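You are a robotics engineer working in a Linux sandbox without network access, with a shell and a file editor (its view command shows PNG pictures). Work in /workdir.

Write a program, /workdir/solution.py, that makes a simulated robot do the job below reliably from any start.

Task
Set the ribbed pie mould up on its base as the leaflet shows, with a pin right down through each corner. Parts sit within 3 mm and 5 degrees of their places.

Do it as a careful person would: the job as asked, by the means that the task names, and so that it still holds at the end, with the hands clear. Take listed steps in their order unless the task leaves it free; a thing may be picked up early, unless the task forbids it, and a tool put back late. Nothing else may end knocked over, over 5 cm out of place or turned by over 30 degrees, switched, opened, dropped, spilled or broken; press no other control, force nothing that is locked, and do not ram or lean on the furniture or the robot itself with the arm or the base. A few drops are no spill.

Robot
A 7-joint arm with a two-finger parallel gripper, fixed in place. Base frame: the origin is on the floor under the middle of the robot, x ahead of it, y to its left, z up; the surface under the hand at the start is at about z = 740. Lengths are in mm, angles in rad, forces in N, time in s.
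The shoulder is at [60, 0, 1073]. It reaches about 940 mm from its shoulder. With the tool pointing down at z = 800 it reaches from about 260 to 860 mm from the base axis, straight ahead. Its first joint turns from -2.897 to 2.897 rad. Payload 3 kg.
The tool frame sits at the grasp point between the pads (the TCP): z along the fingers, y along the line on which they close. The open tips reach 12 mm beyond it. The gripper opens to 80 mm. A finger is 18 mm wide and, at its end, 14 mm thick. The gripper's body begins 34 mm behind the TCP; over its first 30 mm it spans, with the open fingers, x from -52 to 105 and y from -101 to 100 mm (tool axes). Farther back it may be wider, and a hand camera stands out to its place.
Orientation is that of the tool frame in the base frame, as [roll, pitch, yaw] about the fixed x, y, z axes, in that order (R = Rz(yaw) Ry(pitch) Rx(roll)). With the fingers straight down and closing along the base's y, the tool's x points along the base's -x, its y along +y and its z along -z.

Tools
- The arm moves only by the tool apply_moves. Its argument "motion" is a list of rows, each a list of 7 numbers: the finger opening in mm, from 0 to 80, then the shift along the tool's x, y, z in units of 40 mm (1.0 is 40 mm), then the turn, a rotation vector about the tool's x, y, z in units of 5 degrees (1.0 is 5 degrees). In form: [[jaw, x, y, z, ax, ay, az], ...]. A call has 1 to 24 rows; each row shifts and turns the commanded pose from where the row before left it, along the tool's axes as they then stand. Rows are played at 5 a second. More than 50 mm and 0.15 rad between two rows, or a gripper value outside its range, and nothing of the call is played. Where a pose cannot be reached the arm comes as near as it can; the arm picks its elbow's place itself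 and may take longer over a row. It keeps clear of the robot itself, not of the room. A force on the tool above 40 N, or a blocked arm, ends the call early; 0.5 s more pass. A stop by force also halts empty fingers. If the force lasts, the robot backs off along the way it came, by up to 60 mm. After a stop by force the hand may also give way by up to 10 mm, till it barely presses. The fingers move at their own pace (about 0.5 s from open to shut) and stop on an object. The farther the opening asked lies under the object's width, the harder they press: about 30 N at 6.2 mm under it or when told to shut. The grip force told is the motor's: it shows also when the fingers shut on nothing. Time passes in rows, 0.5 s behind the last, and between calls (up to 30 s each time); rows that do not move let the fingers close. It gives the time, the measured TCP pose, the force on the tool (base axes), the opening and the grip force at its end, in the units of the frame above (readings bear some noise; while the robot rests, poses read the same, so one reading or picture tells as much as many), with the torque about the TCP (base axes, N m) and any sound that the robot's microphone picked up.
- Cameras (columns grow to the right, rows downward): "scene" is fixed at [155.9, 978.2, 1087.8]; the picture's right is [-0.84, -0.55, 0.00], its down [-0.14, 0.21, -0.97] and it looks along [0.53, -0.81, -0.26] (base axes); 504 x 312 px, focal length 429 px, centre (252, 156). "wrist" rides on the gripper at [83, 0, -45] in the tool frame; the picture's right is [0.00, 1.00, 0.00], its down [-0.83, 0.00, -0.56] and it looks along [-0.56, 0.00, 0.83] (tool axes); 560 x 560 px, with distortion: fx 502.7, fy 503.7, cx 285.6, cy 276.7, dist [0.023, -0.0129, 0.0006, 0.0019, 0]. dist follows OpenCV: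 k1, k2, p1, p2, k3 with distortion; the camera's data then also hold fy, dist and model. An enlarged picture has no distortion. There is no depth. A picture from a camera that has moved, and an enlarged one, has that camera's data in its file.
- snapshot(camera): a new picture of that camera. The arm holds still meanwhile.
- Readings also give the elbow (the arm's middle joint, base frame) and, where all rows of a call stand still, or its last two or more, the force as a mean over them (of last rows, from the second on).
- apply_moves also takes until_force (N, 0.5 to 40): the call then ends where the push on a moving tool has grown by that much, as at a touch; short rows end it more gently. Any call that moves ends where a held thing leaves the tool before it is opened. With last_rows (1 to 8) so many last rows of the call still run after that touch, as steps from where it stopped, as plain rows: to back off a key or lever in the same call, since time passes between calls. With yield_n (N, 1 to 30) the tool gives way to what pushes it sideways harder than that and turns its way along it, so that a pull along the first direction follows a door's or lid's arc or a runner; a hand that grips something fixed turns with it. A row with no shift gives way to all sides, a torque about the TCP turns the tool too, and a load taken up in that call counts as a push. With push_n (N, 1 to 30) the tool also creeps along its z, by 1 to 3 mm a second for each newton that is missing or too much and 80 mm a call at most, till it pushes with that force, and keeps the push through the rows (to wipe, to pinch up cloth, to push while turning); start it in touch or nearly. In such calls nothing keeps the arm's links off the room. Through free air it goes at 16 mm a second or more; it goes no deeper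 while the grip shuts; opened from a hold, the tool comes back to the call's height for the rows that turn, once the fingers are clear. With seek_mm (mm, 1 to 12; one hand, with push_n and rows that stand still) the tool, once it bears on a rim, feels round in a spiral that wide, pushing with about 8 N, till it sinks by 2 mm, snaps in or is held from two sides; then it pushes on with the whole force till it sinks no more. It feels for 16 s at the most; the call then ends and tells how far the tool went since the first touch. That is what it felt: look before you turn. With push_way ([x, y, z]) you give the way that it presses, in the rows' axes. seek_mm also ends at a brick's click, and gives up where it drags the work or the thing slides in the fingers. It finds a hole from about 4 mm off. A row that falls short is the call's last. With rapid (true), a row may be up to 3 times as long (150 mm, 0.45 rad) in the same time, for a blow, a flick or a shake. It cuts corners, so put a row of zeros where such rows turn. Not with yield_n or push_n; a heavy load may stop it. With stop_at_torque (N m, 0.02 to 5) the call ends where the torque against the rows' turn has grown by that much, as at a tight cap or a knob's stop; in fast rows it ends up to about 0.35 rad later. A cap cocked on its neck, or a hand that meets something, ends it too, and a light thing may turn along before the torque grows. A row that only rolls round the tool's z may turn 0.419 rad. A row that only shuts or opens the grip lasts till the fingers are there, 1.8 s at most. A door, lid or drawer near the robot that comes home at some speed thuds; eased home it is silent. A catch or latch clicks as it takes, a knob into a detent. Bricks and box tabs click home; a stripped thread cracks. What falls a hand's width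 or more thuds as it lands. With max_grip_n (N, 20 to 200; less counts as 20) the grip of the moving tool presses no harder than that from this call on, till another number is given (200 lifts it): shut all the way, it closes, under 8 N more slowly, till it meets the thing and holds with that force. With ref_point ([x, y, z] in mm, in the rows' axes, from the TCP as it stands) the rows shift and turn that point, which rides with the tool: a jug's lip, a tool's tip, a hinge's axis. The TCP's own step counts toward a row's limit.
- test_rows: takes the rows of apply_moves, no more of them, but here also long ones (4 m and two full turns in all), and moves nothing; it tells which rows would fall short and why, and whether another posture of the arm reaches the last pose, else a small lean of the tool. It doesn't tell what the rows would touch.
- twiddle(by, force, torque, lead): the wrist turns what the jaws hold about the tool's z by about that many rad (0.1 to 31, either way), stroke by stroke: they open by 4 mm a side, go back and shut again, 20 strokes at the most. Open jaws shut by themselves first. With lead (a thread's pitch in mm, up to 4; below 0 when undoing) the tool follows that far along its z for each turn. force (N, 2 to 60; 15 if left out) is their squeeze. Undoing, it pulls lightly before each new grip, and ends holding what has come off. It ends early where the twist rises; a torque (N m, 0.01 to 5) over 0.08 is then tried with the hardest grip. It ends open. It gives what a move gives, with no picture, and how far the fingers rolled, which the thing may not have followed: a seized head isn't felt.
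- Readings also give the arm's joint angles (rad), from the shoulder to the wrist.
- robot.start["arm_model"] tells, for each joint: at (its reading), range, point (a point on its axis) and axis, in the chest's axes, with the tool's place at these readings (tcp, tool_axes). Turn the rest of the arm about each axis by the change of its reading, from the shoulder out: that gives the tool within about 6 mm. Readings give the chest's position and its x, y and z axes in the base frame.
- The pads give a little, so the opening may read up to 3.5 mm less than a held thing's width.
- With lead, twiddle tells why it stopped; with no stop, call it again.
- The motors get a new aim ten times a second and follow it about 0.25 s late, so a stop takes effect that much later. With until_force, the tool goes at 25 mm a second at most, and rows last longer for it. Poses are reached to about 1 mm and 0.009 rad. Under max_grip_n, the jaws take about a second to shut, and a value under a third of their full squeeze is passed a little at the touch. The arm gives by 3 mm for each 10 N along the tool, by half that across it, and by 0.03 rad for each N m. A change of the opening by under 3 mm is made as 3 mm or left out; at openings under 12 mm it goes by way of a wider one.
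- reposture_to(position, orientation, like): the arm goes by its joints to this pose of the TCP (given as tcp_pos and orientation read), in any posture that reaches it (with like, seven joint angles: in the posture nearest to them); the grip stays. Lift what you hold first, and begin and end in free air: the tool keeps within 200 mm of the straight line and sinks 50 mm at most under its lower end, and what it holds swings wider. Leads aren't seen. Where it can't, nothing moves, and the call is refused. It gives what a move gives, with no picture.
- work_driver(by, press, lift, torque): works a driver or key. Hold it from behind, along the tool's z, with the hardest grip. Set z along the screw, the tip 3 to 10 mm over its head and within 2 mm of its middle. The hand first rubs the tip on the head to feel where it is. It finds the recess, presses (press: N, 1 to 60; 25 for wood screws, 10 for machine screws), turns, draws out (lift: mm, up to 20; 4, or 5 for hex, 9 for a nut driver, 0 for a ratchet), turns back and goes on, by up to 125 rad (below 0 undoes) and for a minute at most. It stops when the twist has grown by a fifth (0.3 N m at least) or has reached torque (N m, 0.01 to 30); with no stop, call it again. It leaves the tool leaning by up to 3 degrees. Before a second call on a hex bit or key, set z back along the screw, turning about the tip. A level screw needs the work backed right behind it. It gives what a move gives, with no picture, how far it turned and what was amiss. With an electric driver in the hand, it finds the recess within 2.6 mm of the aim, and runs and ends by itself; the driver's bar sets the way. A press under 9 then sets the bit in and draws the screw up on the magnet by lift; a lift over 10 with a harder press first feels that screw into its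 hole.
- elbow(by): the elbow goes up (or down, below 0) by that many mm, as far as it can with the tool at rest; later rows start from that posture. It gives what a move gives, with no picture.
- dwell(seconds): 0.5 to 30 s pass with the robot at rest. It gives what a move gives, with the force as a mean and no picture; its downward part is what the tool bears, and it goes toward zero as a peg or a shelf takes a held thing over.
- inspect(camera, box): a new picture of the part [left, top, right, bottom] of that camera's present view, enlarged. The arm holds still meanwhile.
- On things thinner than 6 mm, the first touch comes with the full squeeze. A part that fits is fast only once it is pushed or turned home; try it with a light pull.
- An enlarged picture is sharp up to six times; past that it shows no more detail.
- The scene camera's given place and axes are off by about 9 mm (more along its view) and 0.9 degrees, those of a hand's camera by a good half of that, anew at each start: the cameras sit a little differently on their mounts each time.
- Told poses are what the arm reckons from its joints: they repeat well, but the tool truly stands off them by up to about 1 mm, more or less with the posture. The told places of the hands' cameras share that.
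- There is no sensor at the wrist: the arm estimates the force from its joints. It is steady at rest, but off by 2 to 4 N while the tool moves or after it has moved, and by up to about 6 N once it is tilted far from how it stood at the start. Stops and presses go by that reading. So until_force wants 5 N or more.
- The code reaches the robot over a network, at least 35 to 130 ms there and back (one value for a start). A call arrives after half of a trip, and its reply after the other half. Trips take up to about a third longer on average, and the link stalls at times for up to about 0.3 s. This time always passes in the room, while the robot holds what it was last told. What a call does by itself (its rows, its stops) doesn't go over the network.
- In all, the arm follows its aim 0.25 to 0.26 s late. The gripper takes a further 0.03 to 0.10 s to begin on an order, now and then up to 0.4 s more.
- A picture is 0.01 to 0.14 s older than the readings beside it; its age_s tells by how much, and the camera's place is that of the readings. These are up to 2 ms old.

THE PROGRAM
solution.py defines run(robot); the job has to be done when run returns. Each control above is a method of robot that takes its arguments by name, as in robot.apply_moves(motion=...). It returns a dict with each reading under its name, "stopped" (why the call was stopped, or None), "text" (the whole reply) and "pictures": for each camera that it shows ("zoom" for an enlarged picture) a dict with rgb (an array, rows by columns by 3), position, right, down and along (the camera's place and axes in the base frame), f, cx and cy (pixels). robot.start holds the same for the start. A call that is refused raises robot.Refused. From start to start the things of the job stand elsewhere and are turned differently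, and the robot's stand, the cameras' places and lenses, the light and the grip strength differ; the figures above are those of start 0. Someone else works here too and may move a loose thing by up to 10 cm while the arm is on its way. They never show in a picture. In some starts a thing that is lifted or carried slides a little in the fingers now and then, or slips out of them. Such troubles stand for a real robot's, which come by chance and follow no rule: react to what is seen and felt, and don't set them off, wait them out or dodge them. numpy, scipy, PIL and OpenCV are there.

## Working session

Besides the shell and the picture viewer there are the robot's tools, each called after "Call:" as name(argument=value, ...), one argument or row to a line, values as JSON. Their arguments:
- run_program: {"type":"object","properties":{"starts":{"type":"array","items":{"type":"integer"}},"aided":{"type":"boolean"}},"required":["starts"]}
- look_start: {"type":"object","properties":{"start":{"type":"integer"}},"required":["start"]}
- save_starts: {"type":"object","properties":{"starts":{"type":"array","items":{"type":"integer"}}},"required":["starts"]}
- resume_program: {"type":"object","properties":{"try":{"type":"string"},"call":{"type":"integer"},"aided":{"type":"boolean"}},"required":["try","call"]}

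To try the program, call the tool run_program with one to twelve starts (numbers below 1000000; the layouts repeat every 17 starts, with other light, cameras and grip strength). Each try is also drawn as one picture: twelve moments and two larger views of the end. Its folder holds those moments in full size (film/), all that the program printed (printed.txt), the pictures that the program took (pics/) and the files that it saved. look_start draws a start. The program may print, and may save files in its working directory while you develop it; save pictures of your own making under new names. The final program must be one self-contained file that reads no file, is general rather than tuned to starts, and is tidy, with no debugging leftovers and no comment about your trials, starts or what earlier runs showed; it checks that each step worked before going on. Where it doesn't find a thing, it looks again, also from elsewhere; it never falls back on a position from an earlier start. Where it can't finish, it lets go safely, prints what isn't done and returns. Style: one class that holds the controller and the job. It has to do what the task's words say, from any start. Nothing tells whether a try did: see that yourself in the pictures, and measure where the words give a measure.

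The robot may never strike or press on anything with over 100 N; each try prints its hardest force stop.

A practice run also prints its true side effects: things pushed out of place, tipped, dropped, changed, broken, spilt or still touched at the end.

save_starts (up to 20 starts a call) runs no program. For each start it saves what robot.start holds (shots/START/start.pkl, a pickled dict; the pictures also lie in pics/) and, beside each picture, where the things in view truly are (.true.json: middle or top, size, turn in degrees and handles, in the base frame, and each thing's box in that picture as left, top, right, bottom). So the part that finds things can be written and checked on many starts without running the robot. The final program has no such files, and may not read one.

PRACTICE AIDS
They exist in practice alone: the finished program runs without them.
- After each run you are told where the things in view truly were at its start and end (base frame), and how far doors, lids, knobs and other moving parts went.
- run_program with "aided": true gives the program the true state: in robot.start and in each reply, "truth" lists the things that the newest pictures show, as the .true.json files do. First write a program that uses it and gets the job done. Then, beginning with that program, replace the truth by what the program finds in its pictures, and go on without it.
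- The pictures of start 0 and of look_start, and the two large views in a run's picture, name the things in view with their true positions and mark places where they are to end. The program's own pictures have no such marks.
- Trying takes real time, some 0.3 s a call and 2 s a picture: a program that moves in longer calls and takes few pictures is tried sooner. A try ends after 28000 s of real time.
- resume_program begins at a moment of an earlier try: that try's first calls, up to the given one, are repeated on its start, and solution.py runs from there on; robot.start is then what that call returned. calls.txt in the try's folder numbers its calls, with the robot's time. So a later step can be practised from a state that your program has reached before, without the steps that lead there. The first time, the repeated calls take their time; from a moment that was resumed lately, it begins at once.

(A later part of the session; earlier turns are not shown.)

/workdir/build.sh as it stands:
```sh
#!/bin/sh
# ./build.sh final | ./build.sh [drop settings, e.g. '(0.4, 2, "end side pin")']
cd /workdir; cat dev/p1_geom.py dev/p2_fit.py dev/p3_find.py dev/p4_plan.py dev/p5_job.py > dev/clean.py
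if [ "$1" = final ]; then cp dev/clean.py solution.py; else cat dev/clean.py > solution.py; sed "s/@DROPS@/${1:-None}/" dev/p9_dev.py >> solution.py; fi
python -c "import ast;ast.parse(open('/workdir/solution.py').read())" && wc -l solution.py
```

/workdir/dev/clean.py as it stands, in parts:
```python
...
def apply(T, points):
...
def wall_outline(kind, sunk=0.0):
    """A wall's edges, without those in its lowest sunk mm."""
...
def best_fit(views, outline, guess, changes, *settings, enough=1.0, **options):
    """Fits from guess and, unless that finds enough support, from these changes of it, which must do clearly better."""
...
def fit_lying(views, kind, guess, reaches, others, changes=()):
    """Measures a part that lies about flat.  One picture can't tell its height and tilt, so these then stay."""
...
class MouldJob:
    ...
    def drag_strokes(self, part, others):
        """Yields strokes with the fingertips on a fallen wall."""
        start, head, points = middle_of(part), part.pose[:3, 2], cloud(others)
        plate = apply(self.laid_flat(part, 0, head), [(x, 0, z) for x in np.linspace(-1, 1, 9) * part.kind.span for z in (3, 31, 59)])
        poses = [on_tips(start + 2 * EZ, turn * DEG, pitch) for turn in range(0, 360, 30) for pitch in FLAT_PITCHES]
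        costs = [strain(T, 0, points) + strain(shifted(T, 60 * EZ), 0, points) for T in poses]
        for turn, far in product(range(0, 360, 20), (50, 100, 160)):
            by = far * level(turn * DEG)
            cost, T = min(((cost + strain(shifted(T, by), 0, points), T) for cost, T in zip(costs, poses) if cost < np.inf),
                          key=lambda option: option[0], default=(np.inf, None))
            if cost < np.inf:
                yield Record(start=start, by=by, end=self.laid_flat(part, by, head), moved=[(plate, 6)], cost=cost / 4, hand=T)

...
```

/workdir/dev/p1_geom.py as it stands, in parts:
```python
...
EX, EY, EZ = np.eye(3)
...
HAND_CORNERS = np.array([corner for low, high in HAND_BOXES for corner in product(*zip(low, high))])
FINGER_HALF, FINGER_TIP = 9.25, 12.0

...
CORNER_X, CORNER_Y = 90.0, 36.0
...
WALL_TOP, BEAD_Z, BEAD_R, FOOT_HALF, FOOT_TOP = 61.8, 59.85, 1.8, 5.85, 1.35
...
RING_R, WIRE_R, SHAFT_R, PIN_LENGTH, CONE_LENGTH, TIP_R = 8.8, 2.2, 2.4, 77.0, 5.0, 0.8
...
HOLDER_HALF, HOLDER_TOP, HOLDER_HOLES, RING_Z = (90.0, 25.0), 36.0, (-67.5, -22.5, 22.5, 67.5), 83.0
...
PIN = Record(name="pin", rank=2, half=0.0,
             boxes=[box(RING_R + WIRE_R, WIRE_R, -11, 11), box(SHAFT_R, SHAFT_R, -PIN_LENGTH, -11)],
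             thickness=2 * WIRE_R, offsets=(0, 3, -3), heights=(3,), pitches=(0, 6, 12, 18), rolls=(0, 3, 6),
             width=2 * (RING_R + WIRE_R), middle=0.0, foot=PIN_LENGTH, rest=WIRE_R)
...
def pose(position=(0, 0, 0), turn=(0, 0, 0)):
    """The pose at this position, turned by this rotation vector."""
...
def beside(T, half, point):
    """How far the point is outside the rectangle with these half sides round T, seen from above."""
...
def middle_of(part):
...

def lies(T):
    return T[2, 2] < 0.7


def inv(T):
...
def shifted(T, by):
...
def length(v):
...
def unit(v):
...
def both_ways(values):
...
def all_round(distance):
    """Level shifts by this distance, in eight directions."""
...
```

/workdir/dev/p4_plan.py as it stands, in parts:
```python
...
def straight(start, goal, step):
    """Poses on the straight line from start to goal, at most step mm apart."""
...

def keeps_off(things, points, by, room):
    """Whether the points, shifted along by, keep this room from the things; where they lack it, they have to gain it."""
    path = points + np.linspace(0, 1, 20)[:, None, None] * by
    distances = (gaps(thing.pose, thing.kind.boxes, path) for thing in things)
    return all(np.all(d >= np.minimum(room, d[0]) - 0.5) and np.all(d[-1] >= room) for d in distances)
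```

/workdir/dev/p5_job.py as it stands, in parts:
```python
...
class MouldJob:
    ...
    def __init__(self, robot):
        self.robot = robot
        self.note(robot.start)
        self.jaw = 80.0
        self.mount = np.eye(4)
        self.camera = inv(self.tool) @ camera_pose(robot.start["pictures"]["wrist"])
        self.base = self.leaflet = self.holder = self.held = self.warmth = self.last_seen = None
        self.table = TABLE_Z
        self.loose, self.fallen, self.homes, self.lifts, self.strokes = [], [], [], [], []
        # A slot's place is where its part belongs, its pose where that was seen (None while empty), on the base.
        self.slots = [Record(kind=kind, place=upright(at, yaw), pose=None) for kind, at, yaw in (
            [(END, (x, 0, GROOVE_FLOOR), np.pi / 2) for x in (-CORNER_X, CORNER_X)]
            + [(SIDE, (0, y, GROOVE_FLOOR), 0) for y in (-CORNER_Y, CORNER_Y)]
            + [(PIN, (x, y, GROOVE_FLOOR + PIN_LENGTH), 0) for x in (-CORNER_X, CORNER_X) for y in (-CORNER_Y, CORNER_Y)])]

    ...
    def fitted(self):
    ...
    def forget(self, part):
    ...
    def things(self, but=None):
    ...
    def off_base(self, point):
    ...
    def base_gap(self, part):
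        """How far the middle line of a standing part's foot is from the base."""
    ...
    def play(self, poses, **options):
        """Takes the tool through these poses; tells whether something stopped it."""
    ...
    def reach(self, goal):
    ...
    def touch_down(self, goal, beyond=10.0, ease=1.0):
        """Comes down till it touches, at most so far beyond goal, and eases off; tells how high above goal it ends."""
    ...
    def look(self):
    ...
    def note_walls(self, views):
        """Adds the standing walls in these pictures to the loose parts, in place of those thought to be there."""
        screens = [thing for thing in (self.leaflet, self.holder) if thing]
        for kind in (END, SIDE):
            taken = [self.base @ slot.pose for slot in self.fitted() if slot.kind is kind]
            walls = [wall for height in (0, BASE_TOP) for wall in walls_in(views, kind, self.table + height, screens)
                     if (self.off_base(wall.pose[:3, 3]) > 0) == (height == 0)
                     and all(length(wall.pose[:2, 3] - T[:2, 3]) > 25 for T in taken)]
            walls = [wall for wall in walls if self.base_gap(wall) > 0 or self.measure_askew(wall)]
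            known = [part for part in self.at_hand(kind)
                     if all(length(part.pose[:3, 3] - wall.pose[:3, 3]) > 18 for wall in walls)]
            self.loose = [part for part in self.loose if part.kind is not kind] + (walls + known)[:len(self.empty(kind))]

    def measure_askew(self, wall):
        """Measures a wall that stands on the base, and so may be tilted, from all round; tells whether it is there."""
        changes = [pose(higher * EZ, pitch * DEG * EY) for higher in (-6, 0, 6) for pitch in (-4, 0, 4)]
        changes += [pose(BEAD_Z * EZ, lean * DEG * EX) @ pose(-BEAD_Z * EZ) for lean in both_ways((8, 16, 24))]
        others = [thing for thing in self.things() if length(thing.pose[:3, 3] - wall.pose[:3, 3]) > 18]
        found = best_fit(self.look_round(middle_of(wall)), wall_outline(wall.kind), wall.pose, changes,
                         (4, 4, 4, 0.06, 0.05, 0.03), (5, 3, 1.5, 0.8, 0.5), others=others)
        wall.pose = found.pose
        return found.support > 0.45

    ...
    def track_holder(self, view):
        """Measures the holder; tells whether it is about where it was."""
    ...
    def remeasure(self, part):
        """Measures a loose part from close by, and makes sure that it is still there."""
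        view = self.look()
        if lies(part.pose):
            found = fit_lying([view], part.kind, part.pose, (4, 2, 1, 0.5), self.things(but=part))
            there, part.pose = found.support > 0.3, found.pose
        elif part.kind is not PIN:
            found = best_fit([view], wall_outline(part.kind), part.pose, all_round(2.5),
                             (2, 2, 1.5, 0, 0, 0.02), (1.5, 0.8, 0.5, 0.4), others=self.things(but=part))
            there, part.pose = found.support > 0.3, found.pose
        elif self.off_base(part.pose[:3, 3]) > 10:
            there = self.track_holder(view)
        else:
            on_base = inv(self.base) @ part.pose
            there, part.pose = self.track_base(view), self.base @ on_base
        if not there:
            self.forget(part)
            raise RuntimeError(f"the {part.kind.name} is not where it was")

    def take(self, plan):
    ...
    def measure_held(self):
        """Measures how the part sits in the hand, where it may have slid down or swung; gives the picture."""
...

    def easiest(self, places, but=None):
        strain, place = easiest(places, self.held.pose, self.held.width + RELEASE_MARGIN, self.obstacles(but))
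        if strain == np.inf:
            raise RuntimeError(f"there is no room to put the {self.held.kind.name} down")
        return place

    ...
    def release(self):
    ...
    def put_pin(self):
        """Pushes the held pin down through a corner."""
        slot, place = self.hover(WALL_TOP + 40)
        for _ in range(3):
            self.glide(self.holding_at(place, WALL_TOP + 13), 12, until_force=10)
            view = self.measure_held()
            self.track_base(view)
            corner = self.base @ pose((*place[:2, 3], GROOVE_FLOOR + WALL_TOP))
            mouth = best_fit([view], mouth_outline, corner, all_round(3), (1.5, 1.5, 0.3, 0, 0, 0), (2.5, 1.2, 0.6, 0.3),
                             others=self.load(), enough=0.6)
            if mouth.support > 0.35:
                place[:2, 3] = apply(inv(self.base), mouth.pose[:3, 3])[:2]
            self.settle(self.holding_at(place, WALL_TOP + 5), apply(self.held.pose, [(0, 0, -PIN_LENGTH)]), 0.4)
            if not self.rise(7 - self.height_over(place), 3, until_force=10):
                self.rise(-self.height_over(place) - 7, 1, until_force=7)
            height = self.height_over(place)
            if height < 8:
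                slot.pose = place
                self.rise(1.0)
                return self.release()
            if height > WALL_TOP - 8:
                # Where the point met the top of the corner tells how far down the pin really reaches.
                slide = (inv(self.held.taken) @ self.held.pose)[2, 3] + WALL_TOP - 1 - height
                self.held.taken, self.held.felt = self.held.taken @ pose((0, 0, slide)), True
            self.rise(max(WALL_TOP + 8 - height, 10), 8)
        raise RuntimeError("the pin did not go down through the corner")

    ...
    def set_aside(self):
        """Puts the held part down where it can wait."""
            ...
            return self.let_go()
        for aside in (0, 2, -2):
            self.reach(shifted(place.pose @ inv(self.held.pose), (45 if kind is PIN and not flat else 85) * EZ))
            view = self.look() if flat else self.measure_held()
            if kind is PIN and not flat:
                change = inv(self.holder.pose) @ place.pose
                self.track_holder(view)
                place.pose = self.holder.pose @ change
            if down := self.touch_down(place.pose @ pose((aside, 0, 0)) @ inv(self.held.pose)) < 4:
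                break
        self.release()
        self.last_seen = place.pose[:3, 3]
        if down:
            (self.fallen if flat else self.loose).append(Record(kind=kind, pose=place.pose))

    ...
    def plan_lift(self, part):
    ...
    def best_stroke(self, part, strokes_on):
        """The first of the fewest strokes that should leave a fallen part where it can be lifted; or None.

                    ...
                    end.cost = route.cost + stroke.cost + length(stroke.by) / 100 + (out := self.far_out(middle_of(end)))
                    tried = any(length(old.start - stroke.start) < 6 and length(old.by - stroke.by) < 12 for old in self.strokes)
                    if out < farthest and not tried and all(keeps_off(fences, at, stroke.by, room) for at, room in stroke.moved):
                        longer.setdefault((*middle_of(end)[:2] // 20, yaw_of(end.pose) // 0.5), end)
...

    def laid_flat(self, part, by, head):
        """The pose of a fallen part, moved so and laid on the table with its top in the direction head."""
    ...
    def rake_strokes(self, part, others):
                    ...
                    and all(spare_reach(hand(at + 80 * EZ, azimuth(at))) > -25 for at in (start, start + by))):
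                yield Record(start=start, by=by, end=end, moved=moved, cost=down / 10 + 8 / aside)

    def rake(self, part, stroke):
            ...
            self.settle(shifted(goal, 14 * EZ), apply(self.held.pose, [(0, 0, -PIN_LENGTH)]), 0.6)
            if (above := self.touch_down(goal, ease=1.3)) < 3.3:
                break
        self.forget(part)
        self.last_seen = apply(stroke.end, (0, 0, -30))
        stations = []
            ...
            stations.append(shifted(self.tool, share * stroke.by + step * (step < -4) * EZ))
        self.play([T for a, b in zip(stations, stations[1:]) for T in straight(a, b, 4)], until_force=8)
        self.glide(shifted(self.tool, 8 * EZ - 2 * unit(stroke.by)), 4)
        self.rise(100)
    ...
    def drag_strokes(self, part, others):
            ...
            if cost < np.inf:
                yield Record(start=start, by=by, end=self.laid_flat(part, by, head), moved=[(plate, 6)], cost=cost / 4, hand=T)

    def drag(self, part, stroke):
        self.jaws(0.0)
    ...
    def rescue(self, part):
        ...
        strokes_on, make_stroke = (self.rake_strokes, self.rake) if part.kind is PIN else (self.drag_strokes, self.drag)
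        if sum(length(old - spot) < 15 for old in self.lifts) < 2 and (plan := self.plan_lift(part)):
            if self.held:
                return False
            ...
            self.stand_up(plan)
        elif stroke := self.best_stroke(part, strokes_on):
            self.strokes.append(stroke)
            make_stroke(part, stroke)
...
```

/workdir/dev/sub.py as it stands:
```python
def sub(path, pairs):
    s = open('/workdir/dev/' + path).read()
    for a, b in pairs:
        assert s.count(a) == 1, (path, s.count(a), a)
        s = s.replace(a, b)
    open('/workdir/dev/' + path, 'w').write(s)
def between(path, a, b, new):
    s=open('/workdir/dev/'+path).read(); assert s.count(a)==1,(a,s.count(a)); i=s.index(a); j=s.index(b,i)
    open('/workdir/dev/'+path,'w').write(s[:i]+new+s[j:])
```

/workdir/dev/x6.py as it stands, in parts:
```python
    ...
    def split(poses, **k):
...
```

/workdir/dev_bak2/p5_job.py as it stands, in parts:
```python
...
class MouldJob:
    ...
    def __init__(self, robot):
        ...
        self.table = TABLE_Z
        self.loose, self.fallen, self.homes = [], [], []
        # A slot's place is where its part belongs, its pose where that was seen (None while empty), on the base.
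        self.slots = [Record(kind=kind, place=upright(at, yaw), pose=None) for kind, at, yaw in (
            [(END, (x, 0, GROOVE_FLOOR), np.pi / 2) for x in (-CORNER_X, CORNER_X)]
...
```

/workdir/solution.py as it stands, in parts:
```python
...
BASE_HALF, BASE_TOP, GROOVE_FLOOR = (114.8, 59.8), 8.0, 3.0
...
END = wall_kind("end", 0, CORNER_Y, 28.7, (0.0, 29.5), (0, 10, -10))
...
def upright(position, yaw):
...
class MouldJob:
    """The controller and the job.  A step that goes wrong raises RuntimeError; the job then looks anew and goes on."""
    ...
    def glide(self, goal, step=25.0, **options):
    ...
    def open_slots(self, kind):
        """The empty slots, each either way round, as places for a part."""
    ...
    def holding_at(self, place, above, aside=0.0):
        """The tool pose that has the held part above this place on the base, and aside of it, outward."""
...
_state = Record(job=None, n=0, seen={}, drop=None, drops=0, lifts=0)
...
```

```bash
cd /workdir; sed -n 470,610p runs/041_start12/trace.txt | grep -v "fit \|inhand" | cut -c1-170 | sed 's/ q \[.*\] / /' | head -90; grep -n "look v" runs/041_start12/trace.txt | sed -n 52,80p | tr '\n' ' '
```

```text
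  #200 t310.0 glide<rake rows 8 [594.9, 242.9, 840.6] F [-1.4, -0.8, 1.4] op 4.3  
   settled [[0.01, -0.11, -0.01]]
  #201 t310.8 glide<touch_down rows 1 [593.8, 243.3, 835.2] F [-1.0, 0.3, 0.6] op 4.3  
  #202 t313.6 glide<touch_down rows 16 [594.8, 243.5, 826.9] F [-1.4, 0.8, 0.5] op 4.3 STOP stopped in row 11: the force on the too
  #203 t314.3 glide<rise rows 1 [594.1, 243.8, 828.3] F [-1.5, 0.3, -0.4] op 4.3  
  #204 t316.8 rake<rescue rows 24 [600.3, 262.8, 828.0] F [-1.9, -2.5, -0.3] op 4.3 STOP stopped in row 9: the force on the tool c
  #205 t318.0 glide<rake rows 3 [599.0, 261.3, 836.6] F [-0.5, 0.7, -1.6] op 4.3  
  #206 t319.5 glide<rise rows 5 [598.8, 262.0, 936.7] F [-0.6, 0.1, -1.1] op 4.3  
> look_round 
  #207 t323.0 travel<look_from rows 14 [625.7, 269.4, 950.7] F [0.2, 1.4, 1.8] op 4.3  
  TRUTH brass ring pin [617.0, 262.0, 747.0] -99.0 87
  look v65 #208
  #209 t325.9 travel<look_from rows 11 [572.6, 342.3, 956.8] F [-0.7, -0.2, 0.7] op 4.3  
  look v66 #210
  #211 t331.4 travel<look_from rows 24 [621.8, 360.3, 956.4] F [-1.7, -1.0, 0.0] op 4.3  
  #212 t333.7 travel<look_from rows 9 [638.2, 366.0, 956.7] F [-0.2, 0.1, 0.3] op 4.3  
  look v67 #213
  PIN ('centre', [617.2, 261.2, 748.4], 'tilt', 88.0, 'roll', 18.0, 'sup', 0.85)
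  loose [('side', [530.0, -18.0, 770.0]), ('pin', [723.0, -25.0, 823.0]), ('pin', [725.0, 20.0, 823.0])] fallen [('pin', [585.0, 267.0, 750.0])] leaflet True
> ramps pin
  n 16 cpu 0.0
> plan_grip  
  grip None cpu 0.0
> best_stroke pin 
  rake ([600.0, 256.0, 747.0], [19.0, 108.0, 0.0], 'ring ->', [604.0, 375.0, 741.0]) cpu 0.3
> rake pin 
  #214 t341.3 travel<reach rows 24 [608.7, 274.2, 955.5] F [-0.6, -0.1, -0.5] op 4.3  
  #215 t343.1 travel<reach rows 6 [601.0, 256.0, 931.4] F [-0.7, -0.7, 1.5] op 4.3  
  look v68 #216
  #217 t347.7 glide<rake rows 8 [599.7, 256.4, 839.9] F [-0.4, 0.9, -0.9] op 4.3  
  #218 t348.9 settle<settle rows 3 [599.7, 256.0, 840.6] F [-1.2, 0.7, -0.4] op 4.3  
   settled [[0.05, 0.27, 0.01]]
  #219 t349.7 glide<touch_down rows 1 [599.8, 255.6, 834.6] F [-0.5, 1.2, 0.4] op 4.3  
  #220 t352.4 glide<touch_down rows 16 [600.1, 256.1, 827.0] F [-1.2, 0.7, 0.6] op 4.3 STOP stopped in row 10: the force on the too
  #221 t353.1 glide<rise rows 1 [599.8, 256.1, 828.0] F [-1.3, 0.9, -0.4] op 4.3  
  #222 t354.8 rake<rescue rows 24 [601.4, 263.8, 827.9] F [-2.7, -1.9, 1.1] op 4.3 STOP stopped in row 6: the force on the tool cha
  #223 t356.0 glide<rake rows 3 [600.7, 262.4, 835.6] F [-1.3, 1.0, -0.4] op 4.3  
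  #224 t357.4 glide<rise rows 4 [601.0, 262.7, 936.1] F [0.1, 0.1, -0.4] op 4.3  
> look_round 
  #225 t360.8 travel<look_from rows 14 [621.2, 284.1, 951.2] F [-0.4, -1.2, 1.4] op 4.3  
  look v69 #226
  #227 t363.7 travel<look_from rows 11 [568.0, 356.2, 956.1] F [-0.6, -1.1, 0.9] op 4.3  
  look v70 #228
  #229 t369.2 travel<look_from rows 24 [614.7, 373.6, 955.9] F [0.1, -0.5, 0.7] op 4.3  
  #230 t371.5 travel<look_from rows 9 [633.1, 381.0, 955.6] F [-1.5, 0.0, 0.5] op 4.3  
  look v71 #231
  PIN ('centre', [616.2, 260.7, 747.4], 'tilt', 86.0, 'roll', 18.0, 'sup', 0.88)
  loose [('side', [530.0, -18.0, 770.0]), ('pin', [723.0, -25.0, 823.0]), ('pin', [725.0, 20.0, 823.0])] fallen [('pin', [584.0, 267.0, 750.0])] leaflet True
> ramps pin
  n 16 cpu 0.0
> plan_grip  
  grip None cpu 0.0
> best_stroke pin 
  rake ([599.0, 256.0, 747.0], [-14.0, 89.0, 0.0], 'ring ->', [569.0, 356.0, 741.0]) cpu 0.2
> rake pin 
  #232 t379.1 travel<reach rows 24 [606.5, 275.9, 956.0] F [-0.3, 0.8, 0.8] op 4.3  
  #233 t380.8 travel<reach rows 6 [599.6, 255.2, 932.9] F [-0.5, -0.7, 0.8] op 4.3  
  look v72 #234
  #235 t385.2 glide<rake rows 8 [598.8, 255.6, 840.3] F [1.6, -1.4, 1.4] op 4.3  
   settled [[0.06, -0.5, -0.32]]
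  #236 t386.1 glide<touch_down rows 1 [597.6, 255.9, 834.7] F [0.9, -1.3, 1.5] op 4.3  
  #237 t388.9 glide<touch_down rows 16 [598.2, 255.9, 826.9] F [0.3, -1.2, 1.9] op 4.3 STOP stopped in row 11: the force on the too
  #238 t389.7 glide<rise rows 1 [598.3, 256.0, 828.0] F [0.6, -0.6, -0.7] op 4.3  
  #239 t391.7 rake<rescue rows 24 [596.6, 265.4, 829.0] F [-0.7, -3.5, 2.1] op 4.3 STOP stopped in row 7: the force on the tool cha
  #240 t392.9 glide<rake rows 3 [597.1, 265.1, 837.0] F [-0.1, 0.9, -0.6] op 4.3  
  #241 t394.4 glide<rise rows 5 [595.9, 264.7, 936.0] F [-0.6, -0.3, -0.9] op 4.3  
> look_round 
  #242 t397.9 travel<look_from rows 14 [596.2, 268.1, 951.4] F [-0.7, -0.9, 1.1] op 4.3  
  look v73 #243
  #244 t400.8 travel<look_from rows 11 [542.9, 339.4, 956.4] F [-0.2, 0.5, -0.2] op 4.3  
  look v74 #245
  #246 t406.4 travel<look_from rows 24 [589.4, 359.1, 956.0] F [-1.1, 1.1, -0.1] op 4.3  
  #247 t408.9 travel<look_from rows 10 [606.4, 365.5, 956.4] F [-2.0, 1.2, 0.6] op 4.3  
  look v75 #248
  PIN ('centre', [615.1, 262.0, 749.0], 'tilt', 89.0, 'roll', 20.0, 'sup', 0.85)
  loose [('side', [530.0, -18.0, 770.0]), ('pin', [723.0, -25.0, 823.0]), ('pin', [725.0, 20.0, 823.0])] fallen [('pin', [583.0, 268.0, 750.0])] leaflet True
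> ramps pin
  n 16 cpu 0.0
> plan_grip  
  grip None cpu 0.0
> best_stroke pin 
  rake ([598.0, 257.0, 747.0], [12.0, 69.0, 0.0], 'ring ->', [595.0, 337.0, 741.0]) cpu 0.2
> rake pin 
  #249 t416.4 travel<reach rows 24 [601.3, 274.6, 955.8] F [-0.1, -0.4, 1.2] op 4.3  
  #250 t418.1 travel<reach rows 6 [598.7, 256.5, 931.2] F [-0.3, 0.5, 0.0] op 4.3  
  look v76 #251
  #252 t422.5 glide<rake rows 8 [598.2, 256.4, 840.9] F [-0.9, 0.9, 0.0] op 4.3  
  #253 t423.7 settle<settle rows 3 [597.0, 257.3, 840.8] F [-0.1, 0.9, -0.6] op 4.3  
  #254 t424.9 settle<settle rows 3 [597.8, 256.8, 840.5] F [-1.1, -0.3, 0.3] op 4.3  
   settled [[0.15, -0.18, -0.09]]
378:  look v52 #157 382:  look v53 #159 384:  look v54 #161 387:  look v55 #165 407:  look v56 #167 410:  look v57 #169 413:  look v58 #171 424:  look v59 #177 445:  look v60 #186 454:  look v61 #188 457:  look v62 #190 460:  look v63 #192 469:  look v64 #199 484:  look v65 #208 487:  look v66 #210 491:  look v67 #213 507:  look v68 #216 522:  look v69 #226 525:  look v70 #228 529:  look v71 #231 545:  look v72 #234 559:  look v73 #243 562:  look v74 #245 566:  look v75 #248 582:  look v76 #251 598:  look v77 #262 601:  look v78 #264 605:  look v79 #267 621:  look v80 #270 
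```

```bash
cd /workdir; python dev/mf.py 3 041_start12:52,53,54,65,66,67
```

```text
(no output)
```

View /workdir/pics/a.png

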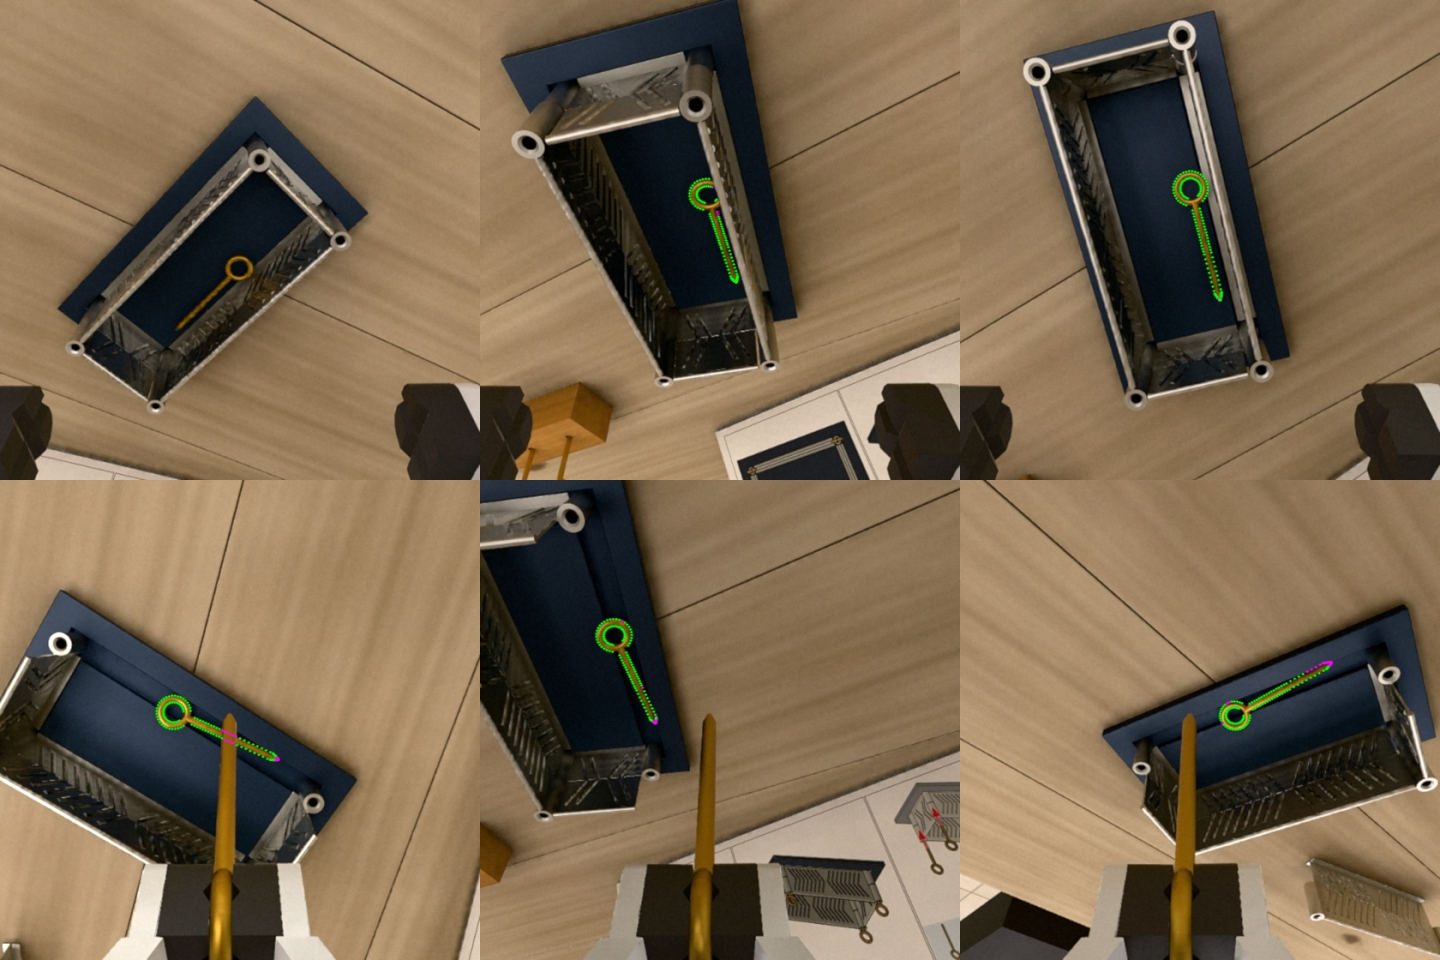

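```bash
cd /workdir; sed -n 1394,1432p runs/041_start12/trace.txt | cut -c1-200 | sed 's/ q \[.*\] / /'; sed -n 1527,1556p runs/041_start12/trace.txt | cut -c1-200 | sed 's/ q \[.*\] / /'
```

```text
> make_room 
> set_aside
> free_spots pin
  n 8 cpu 0.0
  #612 t1169.5 travel<reach rows 20 [720.3, -116.7, 881.3] F [0.0, 0.3, 1.0] op 4.3  
  #613 t1170.3 glide<travel rows 1 [718.7, -115.6, 877.5] F [0.6, 0.3, 0.8] op 4.3  
  look v169 #614
   inhand truth-est [-0.4, -0.0, 6.1] tilt 3 yaw 0.2
   fit measure_held v169 point_outline sup 0.95 n 39 d [0.0, -0.03, -5.69] [-0.08, -0.0, 0.0] eff 0.5
   fit measure_held v169 point_outline sup 0.95 n 39 d [0.0, 0.01, -0.01] [-0.01, 0.01, -0.0] eff 0.0
   fit track_holder v169 box_outline sup 0.84 n 67 d [0.31, -0.22, 0.25] [0.0, 0.0, 0.0] eff 0.1
  #615 t1172.5 glide<touch_down rows 4 [719.4, -116.3, 856.9] F [-0.6, -0.1, -1.7] op 4.3 STOP stopped in row 4: the force on the tool changed by as much a 
  #616 t1173.3 glide<rise rows 1 [719.0, -115.8, 857.6] F [-0.7, -0.2, -1.2] op 4.3  
  #617 t1174.3 travel<reach rows 2 [718.5, -116.1, 876.9] F [-0.6, 0.6, -0.2] op 4.3  
  look v170 #618
   inhand truth-est [0.1, -0.3, 5.4] tilt 3 yaw 0.2
   fit measure_held v170 point_outline sup 0.98 n 39 d [0.0, -0.04, -5.62] [-0.06, -0.0, 0.0] eff 0.5
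   fit measure_held v170 point_outline sup 0.98 n 39 d [0.0, 0.0, -0.01] [-0.0, 0.01, 0.0] eff 0.0
   fit track_holder v170 box_outline sup 0.90 n 67 d [-0.44, -0.09, 0.31] [0.0, 0.0, 0.02] eff 0.2
  #619 t1176.4 glide<touch_down rows 4 [719.1, -114.5, 856.0] F [0.5, -0.1, -0.2] op 4.3 STOP stopped in row 4: the force on the tool changed by as much a 
  #620 t1177.2 glide<rise rows 1 [719.2, -114.4, 857.5] F [1.3, 0.0, -0.6] op 4.3  
  #621 t1178.3 travel<reach rows 2 [719.4, -116.3, 877.1] F [-1.0, -0.2, -0.9] op 4.3  
  look v171 #622
   inhand truth-est [-0.7, -0.0, 5.1] tilt 2 yaw 0.2
   fit measure_held v171 point_outline sup 0.98 n 39 d [-0.0, -0.02, -5.63] [-0.07, -0.0, -0.0] eff 0.5
   fit measure_held v171 point_outline sup 0.98 n 39 d [0.0, 0.01, -0.01] [-0.01, 0.01, 0.0] eff 0.0
   fit track_holder v171 box_outline sup 0.90 n 69 d [-0.38, 0.19, 0.34] [0.0, 0.0, -0.1] eff 0.3
  #623 t1180.4 glide<touch_down rows 4 [719.4, -118.0, 856.6] F [-1.4, 0.7, 1.7] op 4.3 STOP stopped in row 4: the force on the tool changed by as much a 
  #624 t1181.2 glide<rise rows 1 [719.5, -118.2, 857.6] F [-0.9, 1.0, 0.6] op 4.3  
> release
  #625 t1182.6 jaws<release rows 3 [719.5, -118.2, 857.6] F [-0.8, 0.9, 0.9] op 16.4  
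  #626 t1183.9 glide<rise rows 4 [719.1, -117.8, 888.0] F [-0.1, 0.9, 0.1] op 16.4  
  #627 t1184.9 glide<rise rows 2 [719.1, -118.0, 938.0] F [-1.1, -0.3, 0.4] op 16.4  
> seek
> count_pins
  #628 t1188.4 travel<look_from rows 14 [642.7, -52.1, 990.6] F [-1.0, -0.8, 0.9] op 79.9  
  TRUTH brass ring pin [652.0, -143.0, 742.0] -160.0 90
  look v172 #629
   fit ring_at v172 ring_outline sup 0.07 n 62 d [-0.53, 1.4, -0.03] [0.0, 0.0, 119.83] eff 0.3
> stand_up 
> take 
  #687 t1302.8 travel<reach rows 14 [544.3, 278.2, 851.7] F [0.5, -1.0, 0.3] op 42.5  
  TRUTH mould side [579.0, -4.0, 771.0] 104.0 0
  look v193 #688
   fit fit_lying v193 pin_outline sup 0.73 n 131 d [0.66, 0.0, 0.46] [-0.0, 0.39, 0.0] eff 0.0
  #689 t1305.8 glide<take rows 5 [545.0, 278.3, 791.2] F [0.0, -0.7, -0.7] op 42.5  
  look v194 #690
   fit fit_lying v194 pin_outline sup 0.62 n 72 d [0.68, 0.0, 0.84] [0.0, 1.46, -0.0] eff 0.1
  #691 t1307.4 glide<touch_down rows 3 [544.1, 276.8, 770.5] F [-1.0, -1.2, 0.5] op 42.5  
  #692 t1309.9 glide<touch_down rows 12 [544.1, 277.6, 763.7] F [-0.1, -1.8, 0.2] op 42.5 STOP stopped in row 10: the force on the tool changed by as much  
  #693 t1310.7 glide<rise rows 1 [544.1, 277.6, 763.7] F [-0.3, -2.0, 0.2] op 42.5  
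  #694 t1312.2 jaws<lift rows 3 [545.5, 275.3, 768.7] F [-2.7, -8.1, 13.5] op 7.6  
  #695 t1313.6 glide<lift rows 4 [543.1, 277.5, 798.6] F [0.0, -1.1, 0.8] op 3.2  
  #696 t1314.8 glide<lift rows 3 [543.6, 277.0, 868.1] F [-1.3, -0.3, -0.1] op 3.2  
> let_go
  #697 t1316.9 travel<reach rows 7 [413.3, 84.8, 908.8] F [-0.8, 0.7, -0.1] op 3.2  
  #698 t1322.3 glide<rise rows 24 [413.6, 84.9, 812.6] F [-1.3, -0.4, 0.1] op 3.2  
  #699 t1325.3 glide<rise rows 19 [412.7, 85.6, 771.6] F [0.0, 1.0, -1.3] op 3.2 STOP stopped in row 12: the force on the tool changed by as much  
> release
  #700 t1326.7 jaws<release rows 3 [412.7, 85.6, 771.6] F [-0.1, 1.0, -1.0] op 20.2  
  #701 t1327.8 glide<rise rows 3 [412.3, 85.4, 801.2] F [-1.0, -1.8, -0.4] op 20.2  
  #702 t1328.8 glide<rise rows 2 [412.5, 85.1, 851.5] F [-0.7, 0.3, 0.8] op 20.2  
  loose [('side', [530.0, -17.0, 770.0]), ('side', [579.0, -5.0, 770.0])] fallen [('pin', [653.0, 413.0, 742.0]), ('pin', [539.0, 417.0, 741.0]), ('pin', [640.0, -112.0, 741.0])] leaflet True
> seek
> count_pins
  #703 t1332.3 travel<look_from rows 11 [642.5, -50.8, 991.3] F [-1.1, -0.7, 1.1] op 79.9  
  TRUTH brass ring pin [465.0, 102.0, 747.0] 14.0 83
  look v195 #704
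   fit ring_at v195 ring_outline sup 0.07 n 62 d [-0.33, 0.87, -0.02] [0.0, 0.0, 119.93] eff 0.1
```

```bash
cd /workdir; python dev/mf.py 3 041_start12:169,170,172; grep -l "free_spots pin" runs/0[23]*/trace.txt runs/04*/trace.txt | while read f; do echo $f; grep -A22 "free_spots pin" $f | grep -A20 -B0 "free_spots pin" | grep "touch_down\|> release\|free_spots" | cut -c1-90 | head -0; done | wc -l; python - <<'E'
import glob,re
for f in sorted(glob.glob('/workdir/runs/0[234]*/trace.txt')):
    L=open(f).read().splitlines()
    for i,l in enumerate(L):
        if l.startswith('> set_aside') and i+1<len(L) and 'free_spots pin' in L[i+1]:
            z=[]
            for m in L[i+1:i+60]:
                if m.startswith('> release') or m.startswith('!'): break
                r=re.search(r'glide<rise rows \d+ \[.*?, .*?, (.*?)\]',m)
                if r: z.append(r[1])
            print(f.split('/')[-2],i,z)
E
```

```text
15
020_start1 666 ['856.0']
020_start10 688 ['842.3']
020_start6 637 ['830.4']
020_start6 723 ['860.3']
020_start6 812 ['829.6']
020_start6 980 ['859.3']
020_start6 1254 ['859.4']
026_start146 1159 ['826.6']
026_start146 1206 ['826.9']
028_start0 758 ['826.6']
028_start1 1239 ['827.0']
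028_start1 1281 ['825.9']
028_start1 1323 ['828.3']
028_start13 616 ['827.0']
028_start2 1121 ['826.5']
028_start2 1167 ['826.7']
028_start4 1247 []
028_start4 1318 ['825.6']
030_start13 515 ['826.2']
030_start13 567 ['824.9']
041_start12 1394 ['857.6', '857.5', '857.6']
```

View /workdir/pics/a.png

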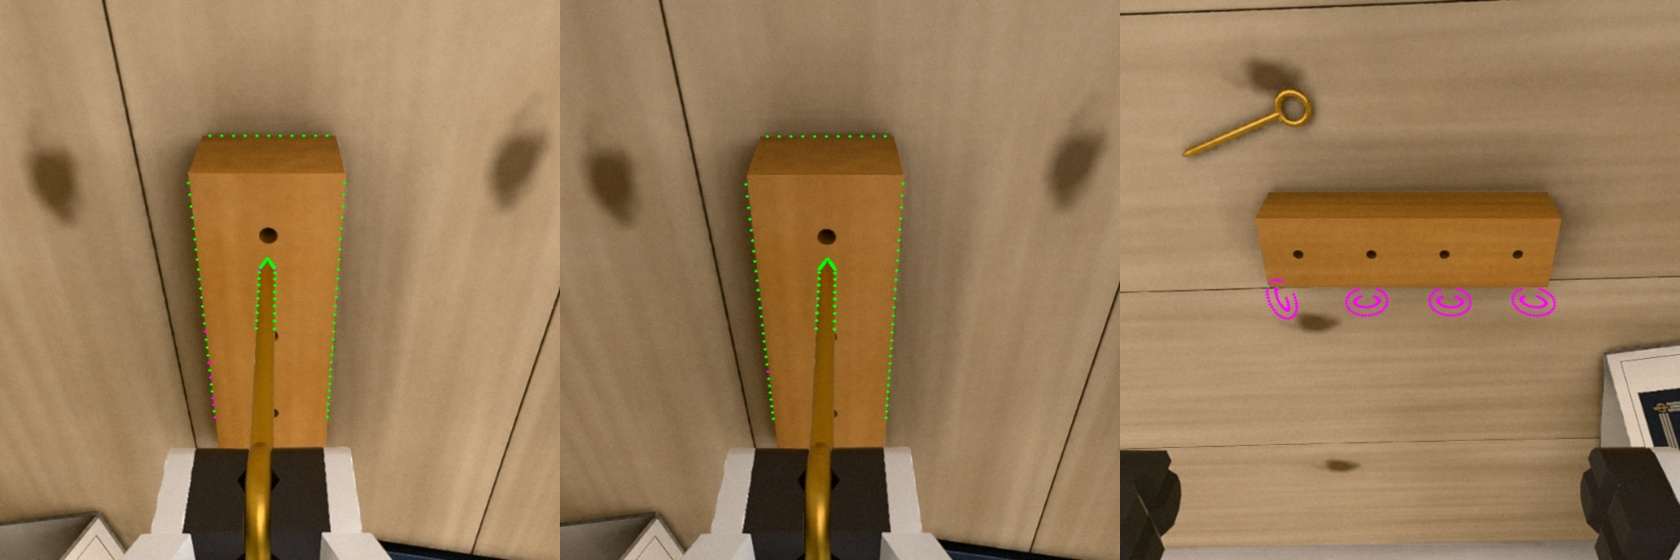

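```bash
cd /workdir; cp -r dev dev_bak7; cat > /tmp/e1.py <<'E'
exec(open('/workdir/dev/sub.py').read())
sub('p5_job.py', [
("self.loose, self.fallen, self.homes, self.lifts, self.strokes = [], [], [], [], []",
 "self.loose, self.fallen, self.homes = [], [], []\n        # What has been tried: the spots of failed measurements and of lifts of fallen parts, and the strokes on these.\n        self.misses, self.lifts, self.strokes = [], [], []"),
("""            walls = [wall for wall in walls if self.base_gap(wall) > 0 or self.measure_askew(wall)]
""", """            walls = [wall for wall in walls
                     if (self.base_gap(wall) > 15 and not times_at(self.misses, wall)) or self.measure_askew(wall)]
"""),
("""Measures a wall that stands on the base, and so may be tilted, from all round; tells whether it is there.""",
 """Measures a wall that may stand on something, and so be tilted, from all round; tells whether it is there."""),
("for higher in (-6, 0, 6) for pitch in (-4, 0, 4)]", "for higher in (-6, 0, 6) for pitch in both_ways((0, 3, 6))]"),
("""        view = self.look()
        if lies(part.pose):
            found = fit_lying([view], part.kind, part.pose, (4, 2, 1, 0.5), self.things(but=part))
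            there, part.pose = found.support > 0.3, found.pose
        elif part.kind is not PIN:
            found = best_fit([view], wall_outline(part.kind), part.pose, all_round(2.5),
                             (2, 2, 1.5, 0, 0, 0.02), (1.5, 0.8, 0.5, 0.4), others=self.things(but=part))
            there, part.pose = found.support > 0.3, found.pose
        elif self.off_base(part.pose[:3, 3]) > 10:
""", """        view, others = self.look(), self.things(but=part)
        if lies(part.pose) or part.kind is not PIN:
            found = (fit_lying([view], part.kind, part.pose, (4, 2, 1, 0.5), others) if lies(part.pose) else
                     best_fit([view], wall_outline(part.kind), part.pose, all_round(2.5), (2, 2, 1.5, 0, 0, 0.02),
                              (1.5, 0.8, 0.5, 0.4), others=others))
            if there := found.support > 0.3:
                part.pose = found.pose
        elif self.off_base(part.pose[:3, 3]) > 10:
"""),
("""        if not there:
            self.forget(part)
            raise RuntimeError(f"the {part.kind.name} is not where it was")
""", """        # A part that has been found at the same spot again and again is there, and only hard to see from here.
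        if not there and times_at(self.misses, part) < 2:
            self.misses.append(middle_of(part))
            self.forget(part)
            raise RuntimeError(f"the {part.kind.name} is not where it was")
"""),
("""    def easiest(self, places, but=None):
""", """    def note_reach(self, higher):
        \"\"\"Notes that a touch has shown the held pin's point to be so much higher than reckoned.\"\"\"
        slide = (inv(self.held.taken) @ self.held.pose)[2, 3] + higher
        self.held.taken, self.held.felt = self.held.taken @ pose((0, 0, slide)), True

    def easiest(self, places, but=None):
"""),
("""                # Where the point met the top of the corner tells how far down the pin really reaches.
                slide = (inv(self.held.taken) @ self.held.pose)[2, 3] + WALL_TOP - 1 - height
                self.held.taken, self.held.felt = self.held.taken @ pose((0, 0, slide)), True
""", """                self.note_reach(WALL_TOP - 1 - height)
"""),
("""        for aside in (0, 2, -2):
            self.reach(shifted(place.pose @ inv(self.held.pose), (45 if kind is PIN and not flat else 85) * EZ))
            view = self.look() if flat else self.measure_held()
            if kind is PIN and not flat:
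                change = inv(self.holder.pose) @ place.pose
                self.track_holder(view)
                place.pose = self.holder.pose @ change
            if down := self.touch_down(place.pose @ pose((aside, 0, 0)) @ inv(self.held.pose)) < 4:
                break
        self.release()
        self.last_seen = place.pose[:3, 3]
        if down:
""", """        into_holder = kind is PIN and not flat
        for aside in (0, 0, 2, -2):
            self.reach(shifted(place.pose @ inv(self.held.pose), (45 if into_holder else 85) * EZ))
            view = self.look() if flat else self.measure_held()
            if into_holder:
                change = inv(self.holder.pose) @ place.pose
                self.track_holder(view)
                place.pose = self.holder.pose @ change
            above = self.touch_down(place.pose @ pose((aside, 0, 0)) @ inv(self.held.pose))
            if above < 4:
                break
            if into_holder and above > 18:
                self.note_reach(HOLDER_TOP + PIN_LENGTH - RING_Z + 1 - above)
        self.release()
        self.last_seen = place.pose[:3, 3]
        if above < 4:
"""),
("""                    tried = any(length(old.start - stroke.start) < 6 and length(old.by - stroke.by) < 12 for old in self.strokes)
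""", """                    tried = any(repeats(stroke, old) for old in self.strokes)
"""),
("""            if (above := self.touch_down(goal, ease=1.3)) < 3.3:
                break
""", """            if (above := self.touch_down(goal, ease=1.3)) < 3.3:
                self.note_reach(1.3 - above)
                break
"""),
("""        self.play([T for a, b in zip(stations, stations[1:]) for T in straight(a, b, 4)], until_force=8)
""", """        stroke.jammed = self.play([T for a, b in zip(stations, stations[1:]) for T in straight(a, b, 4)], until_force=8)
"""),
("yield Record(start=start, by=by, end=end, moved=moved, cost=down / 10 + 8 / aside)",
 "yield Record(start=start, by=by, end=end, moved=moved, cost=down / 10 + 8 / aside, jammed=False)"),
("""                yield Record(start=start, by=by, end=self.laid_flat(part, by, head), moved=[(plate, 6)], cost=cost / 4, hand=T)
""", """                yield Record(start=start, by=by, end=self.laid_flat(part, by, head), moved=[(plate, 6)], cost=cost / 4,
                             jammed=False, hand=T)
"""),
("""        if sum(length(old - spot) < 15 for old in self.lifts) < 2 and (plan := self.plan_lift(part)):
""", """        # A pin can't be raked out of the mould: its ring would catch in the groove.
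        walled_in = part.kind is PIN and self.fitted() and beside(self.base, (CORNER_X, CORNER_Y), spot) < 2
        if times_at(self.lifts, part) < 2 and (plan := self.plan_lift(part)):
"""),
("        elif stroke := self.best_stroke(part, strokes_on):\n", "        elif not walled_in and (stroke := self.best_stroke(part, strokes_on)):\n"),
])
sub('p1_geom.py', [
("""def lies(T):
""", """def times_at(spots, part):
    \"\"\"How many of these spots are about where the part is.\"\"\"
    return sum(length(spot - middle_of(part)) < 15 for spot in spots)


def lies(T):
"""),
("FINGER_HALF, FINGER_TIP = 9.25, 12.0", "FINGER_TIP = 12.0"),
])
sub('p4_plan.py', [
("""def keeps_off(""", """def repeats(stroke, old):
    \"\"\"Whether a stroke is much the same as an old one, or goes the way in which that jammed.\"\"\"
    if old.jammed:
        return length(old.start - stroke.start) < 25 and unit(old.by) @ unit(stroke.by) > 0.6
    return length(old.start - stroke.start) < 6 and length(old.by - stroke.by) < 12


def keeps_off("""),
])
E
python /tmp/e1.py; ./build.sh; python dev/names.py; grep -n "touch_down rows\|glide<rise" runs/041_start12/trace.txt | sed -n 1,3p | cut -c1-100; head -70 runs/041_start6/calls.txt | tail -14 | cut -c1-120; sed -n 150,156p runs/041_start12/calls.txt | cut -c1-120
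```

```text
2205 solution.py
undefined []
unused ['_', '__init__']
self undefined set() unused {'__init__', 'run'}
long lines [666, 1065, 1979]
118:  #56 t80.5 glide<rise rows 13 [675.9, 205.2, 793.3] F [-1.1, 0.6, 0.0] op 3.4 q [0.3, 0.7, -0.0
121:  #57 t81.2 glide<rise rows 1 [674.9, 205.8, 794.1] F [-0.5, 0.4, -1.4] op 3.4 q [0.3, 0.7, -0.0
124:  #59 t84.0 glide<rise rows 4 [675.4, 205.1, 824.4] F [-1.0, -0.9, 0.3] op 16.4 q [0.3, 0.6, -0.
57 89.0 s apply_moves
58 89.0 s snapshot
59 90.6 s apply_moves
60 90.7 s snapshot
61 92.1 s apply_moves
62 92.1 s snapshot
63 95.7 s apply_moves
64 95.8 s snapshot
65 97.3 s apply_moves
66 98.1 s apply_moves
67 100.6 s apply_moves
68 100.7 s snapshot
69 102.5 s apply_moves
70 102.5 s snapshot
150 223.1 s apply_moves
151 226.3 s apply_moves
152 226.3 s snapshot
153 230.0 s apply_moves
154 230.1 s snapshot
155 232.6 s apply_moves
156 233.4 s apply_moves
```

```bash
cd /workdir; cat > /tmp/e2.py <<'E'
exec(open('/workdir/dev/sub.py').read())
sub('p5_job.py', [
("""                self.note_reach(1.3 - above)
                break
        self.forget(part)
""", """                break
        if abs(1.3 - above) < 2:
            self.note_reach(1.3 - above)
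        self.forget(part)
"""),
("""        plate = apply(self.laid_flat(part, 0, head), [(x, 0, z) for x in np.linspace(-1, 1, 9) * part.kind.span for z in (3, 31, 59)])
""", """        plate = apply(self.laid_flat(part, 0, head), list(product(np.linspace(-1, 1, 9) * part.kind.span, [0], (3, 31, 59))))
"""),
])
E
python /tmp/e2.py; ./build.sh '(0.4, 2, "end side pin")'; python dev/names.py; sed -n '666p;1065p' dev/clean.py
```

```text
2206 solution.py
undefined []
unused ['_', '__init__']
self undefined set() unused {'run', '__init__'}
long lines [666, 1065]
        maps.append(np.stack([pale & (light > 0.7 * top), ~pale, light < 0.4 * top, clear_of_fingers(view)], -1).astype(np.float32))
        return self.around(but) + [Record(kind=slot.kind, pose=self.base @ slot.pose) for slot in self.fitted() if slot is not but]
```

Call:
run_program(
  starts=[6,12],
  aided=true,
)

```text
start 6: the program ran to its end; ended at 739 s after 431 calls; force stops 0; side effects: none; picture: runs/042_start6/film.png
truly, at the start (base frame, mm): mould base middle [593.0, 174.0, 744.0], turned 88.0 degrees; mould end middle [730.0, -53.0, 771.0], turned -83.0 degrees; mould side middle [610.0, 406.0, 771.0], turned -72.0 degrees; mould end middle [672.0, -43.0, 771.0], turned -83.0 degrees; mould side middle [785.0, 356.0, 771.0], turned -129.0 degrees; brass ring pin middle [853.0, 110.0, 790.0], turned -114.0 degrees; brass ring pin middle [835.0, 68.0, 790.0], turned -114.0 degrees; brass ring pin middle [817.0, 27.0, 790.0], turned -114.0 degrees; brass ring pin middle [799.0, -14.0, 790.0], turned -114.0 degrees
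truly, at the end (base frame, mm): mould base middle [592.0, 174.0, 744.0], turned 88.0 degrees; mould end middle [595.0, 264.0, 774.0], turned 179.0 degrees; mould side middle [556.0, 175.0, 774.0], turned 88.0 degrees; mould end middle [589.0, 84.0, 774.0], turned -1.0 degrees; mould side middle [628.0, 173.0, 774.0], turned -92.0 degrees; brass ring pin middle [559.0, 265.0, 787.0], turned -92.0 degrees; brass ring pin middle [631.0, 263.0, 787.0], turned -91.0 degrees; brass ring pin middle [554.0, 85.0, 787.0], turned -91.0 degrees; brass ring pin middle [625.0, 84.0, 787.0], turned -92.0 degrees; pin holder middle [828.0, 46.0, 758.0], turned -116.0 degrees
Setback: the end slipped out of the fingers.
Setback: the side slipped out of the fingers.
The mould is set up.
SCORE 8/8 worst [1.2, 1.0, 2.0]
dev drops 2

start 12: the program ran to its end; ended at 524 s after 325 calls; force stops 0; side effects: none; picture: runs/042_start12/film.png
truly, at the start (base frame, mm): mould base middle [589.0, 232.0, 744.0], turned 163.0 degrees; mould end middle [453.0, 5.0, 771.0], turned -115.0 degrees; mould side middle [489.0, 438.0, 771.0], turned -64.0 degrees; mould end middle [578.0, -5.0, 771.0], turned -76.0 degrees; mould side middle [746.0, 411.0, 771.0], turned -91.0 degrees; brass ring pin middle [725.0, 20.0, 790.0], turned -92.0 degrees; brass ring pin middle [724.0, -25.0, 790.0], turned -92.0 degrees; brass ring pin middle [722.0, -70.0, 790.0], turned -92.0 degrees; brass ring pin middle [721.0, -115.0, 790.0], turned -92.0 degrees
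truly, at the end (base frame, mm): mould base middle [589.0, 232.0, 744.0], turned 163.0 degrees; mould end middle [675.0, 206.0, 774.0], turned -106.0 degrees; mould side middle [598.0, 267.0, 774.0], turned -17.0 degrees; mould end middle [503.0, 259.0, 774.0], turned -107.0 degrees; mould side middle [578.0, 198.0, 774.0], turned -18.0 degrees; brass ring pin middle [492.0, 225.0, 787.0], turned 162.0 degrees; brass ring pin middle [513.0, 294.0, 787.0], turned 163.0 degrees; brass ring pin middle [684.0, 241.0, 787.0], turned -18.0 degrees; brass ring pin middle [665.0, 171.0, 787.0], turned -18.0 degrees; pin holder middle [722.0, -48.0, 758.0], turned -92.0 degrees; leaflet middle [904.0, 327.0, 873.0], turned -82.0 degrees
Setback: the end slipped out of the fingers.
Setback: the end slipped out of the fingers.
Setback: the end slipped out of the fingers.
The mould is set up.
SCORE 8/8 worst [1.8, 1.0, 1.0]
dev drops 2
```

```bash
cd /workdir; cat > dev/x10.py <<'E'
# forced drops: a pin over the mould, and a wall low over the base's edge
_put_pin, _put_wall = MouldJob.put_pin, MouldJob.put_wall
def put_pin(self):
    _state.k = getattr(_state, 'k', 0) + 1
    rng = np.random.default_rng(int(self.base[0, 3]))
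    if _state.k == rng.integers(1, 4):
        place = self.easiest(self.open_slots(PIN)).on_base.copy()
        place[:2, 3] = rng.uniform((-60, -20), (60, 20))
        self.reach(self.holding_at(place, WALL_TOP + 40))
        _state.drop = 1
        self.play([self.tool] * 6)
    _put_pin(self)
def put_wall(self):
    _state.w = getattr(_state, 'w', 0) + 1
    rng = np.random.default_rng(int(self.base[1, 3]))
    if _state.w == 1:
        place = self.easiest(self.open_slots(END)).on_base.copy()
        place[:2, 3] = np.sign(place[0, 3]) * (BASE_HALF[0] + rng.uniform(-5, 25)), rng.uniform(-40, 40)
        place = place @ upright((0, 0, 0), rng.uniform(-1, 1))
        self.reach(self.holding_at(place, 60))
        self.glide(self.holding_at(place, 10))
        _state.drop = 1
        self.play([self.tool] * 6)
    _put_wall(self)
MouldJob.put_pin, MouldJob.put_wall = put_pin, put_wall
E
./build.sh && cat dev/x10.py >> solution.py
```

```text
2206 solution.py
```

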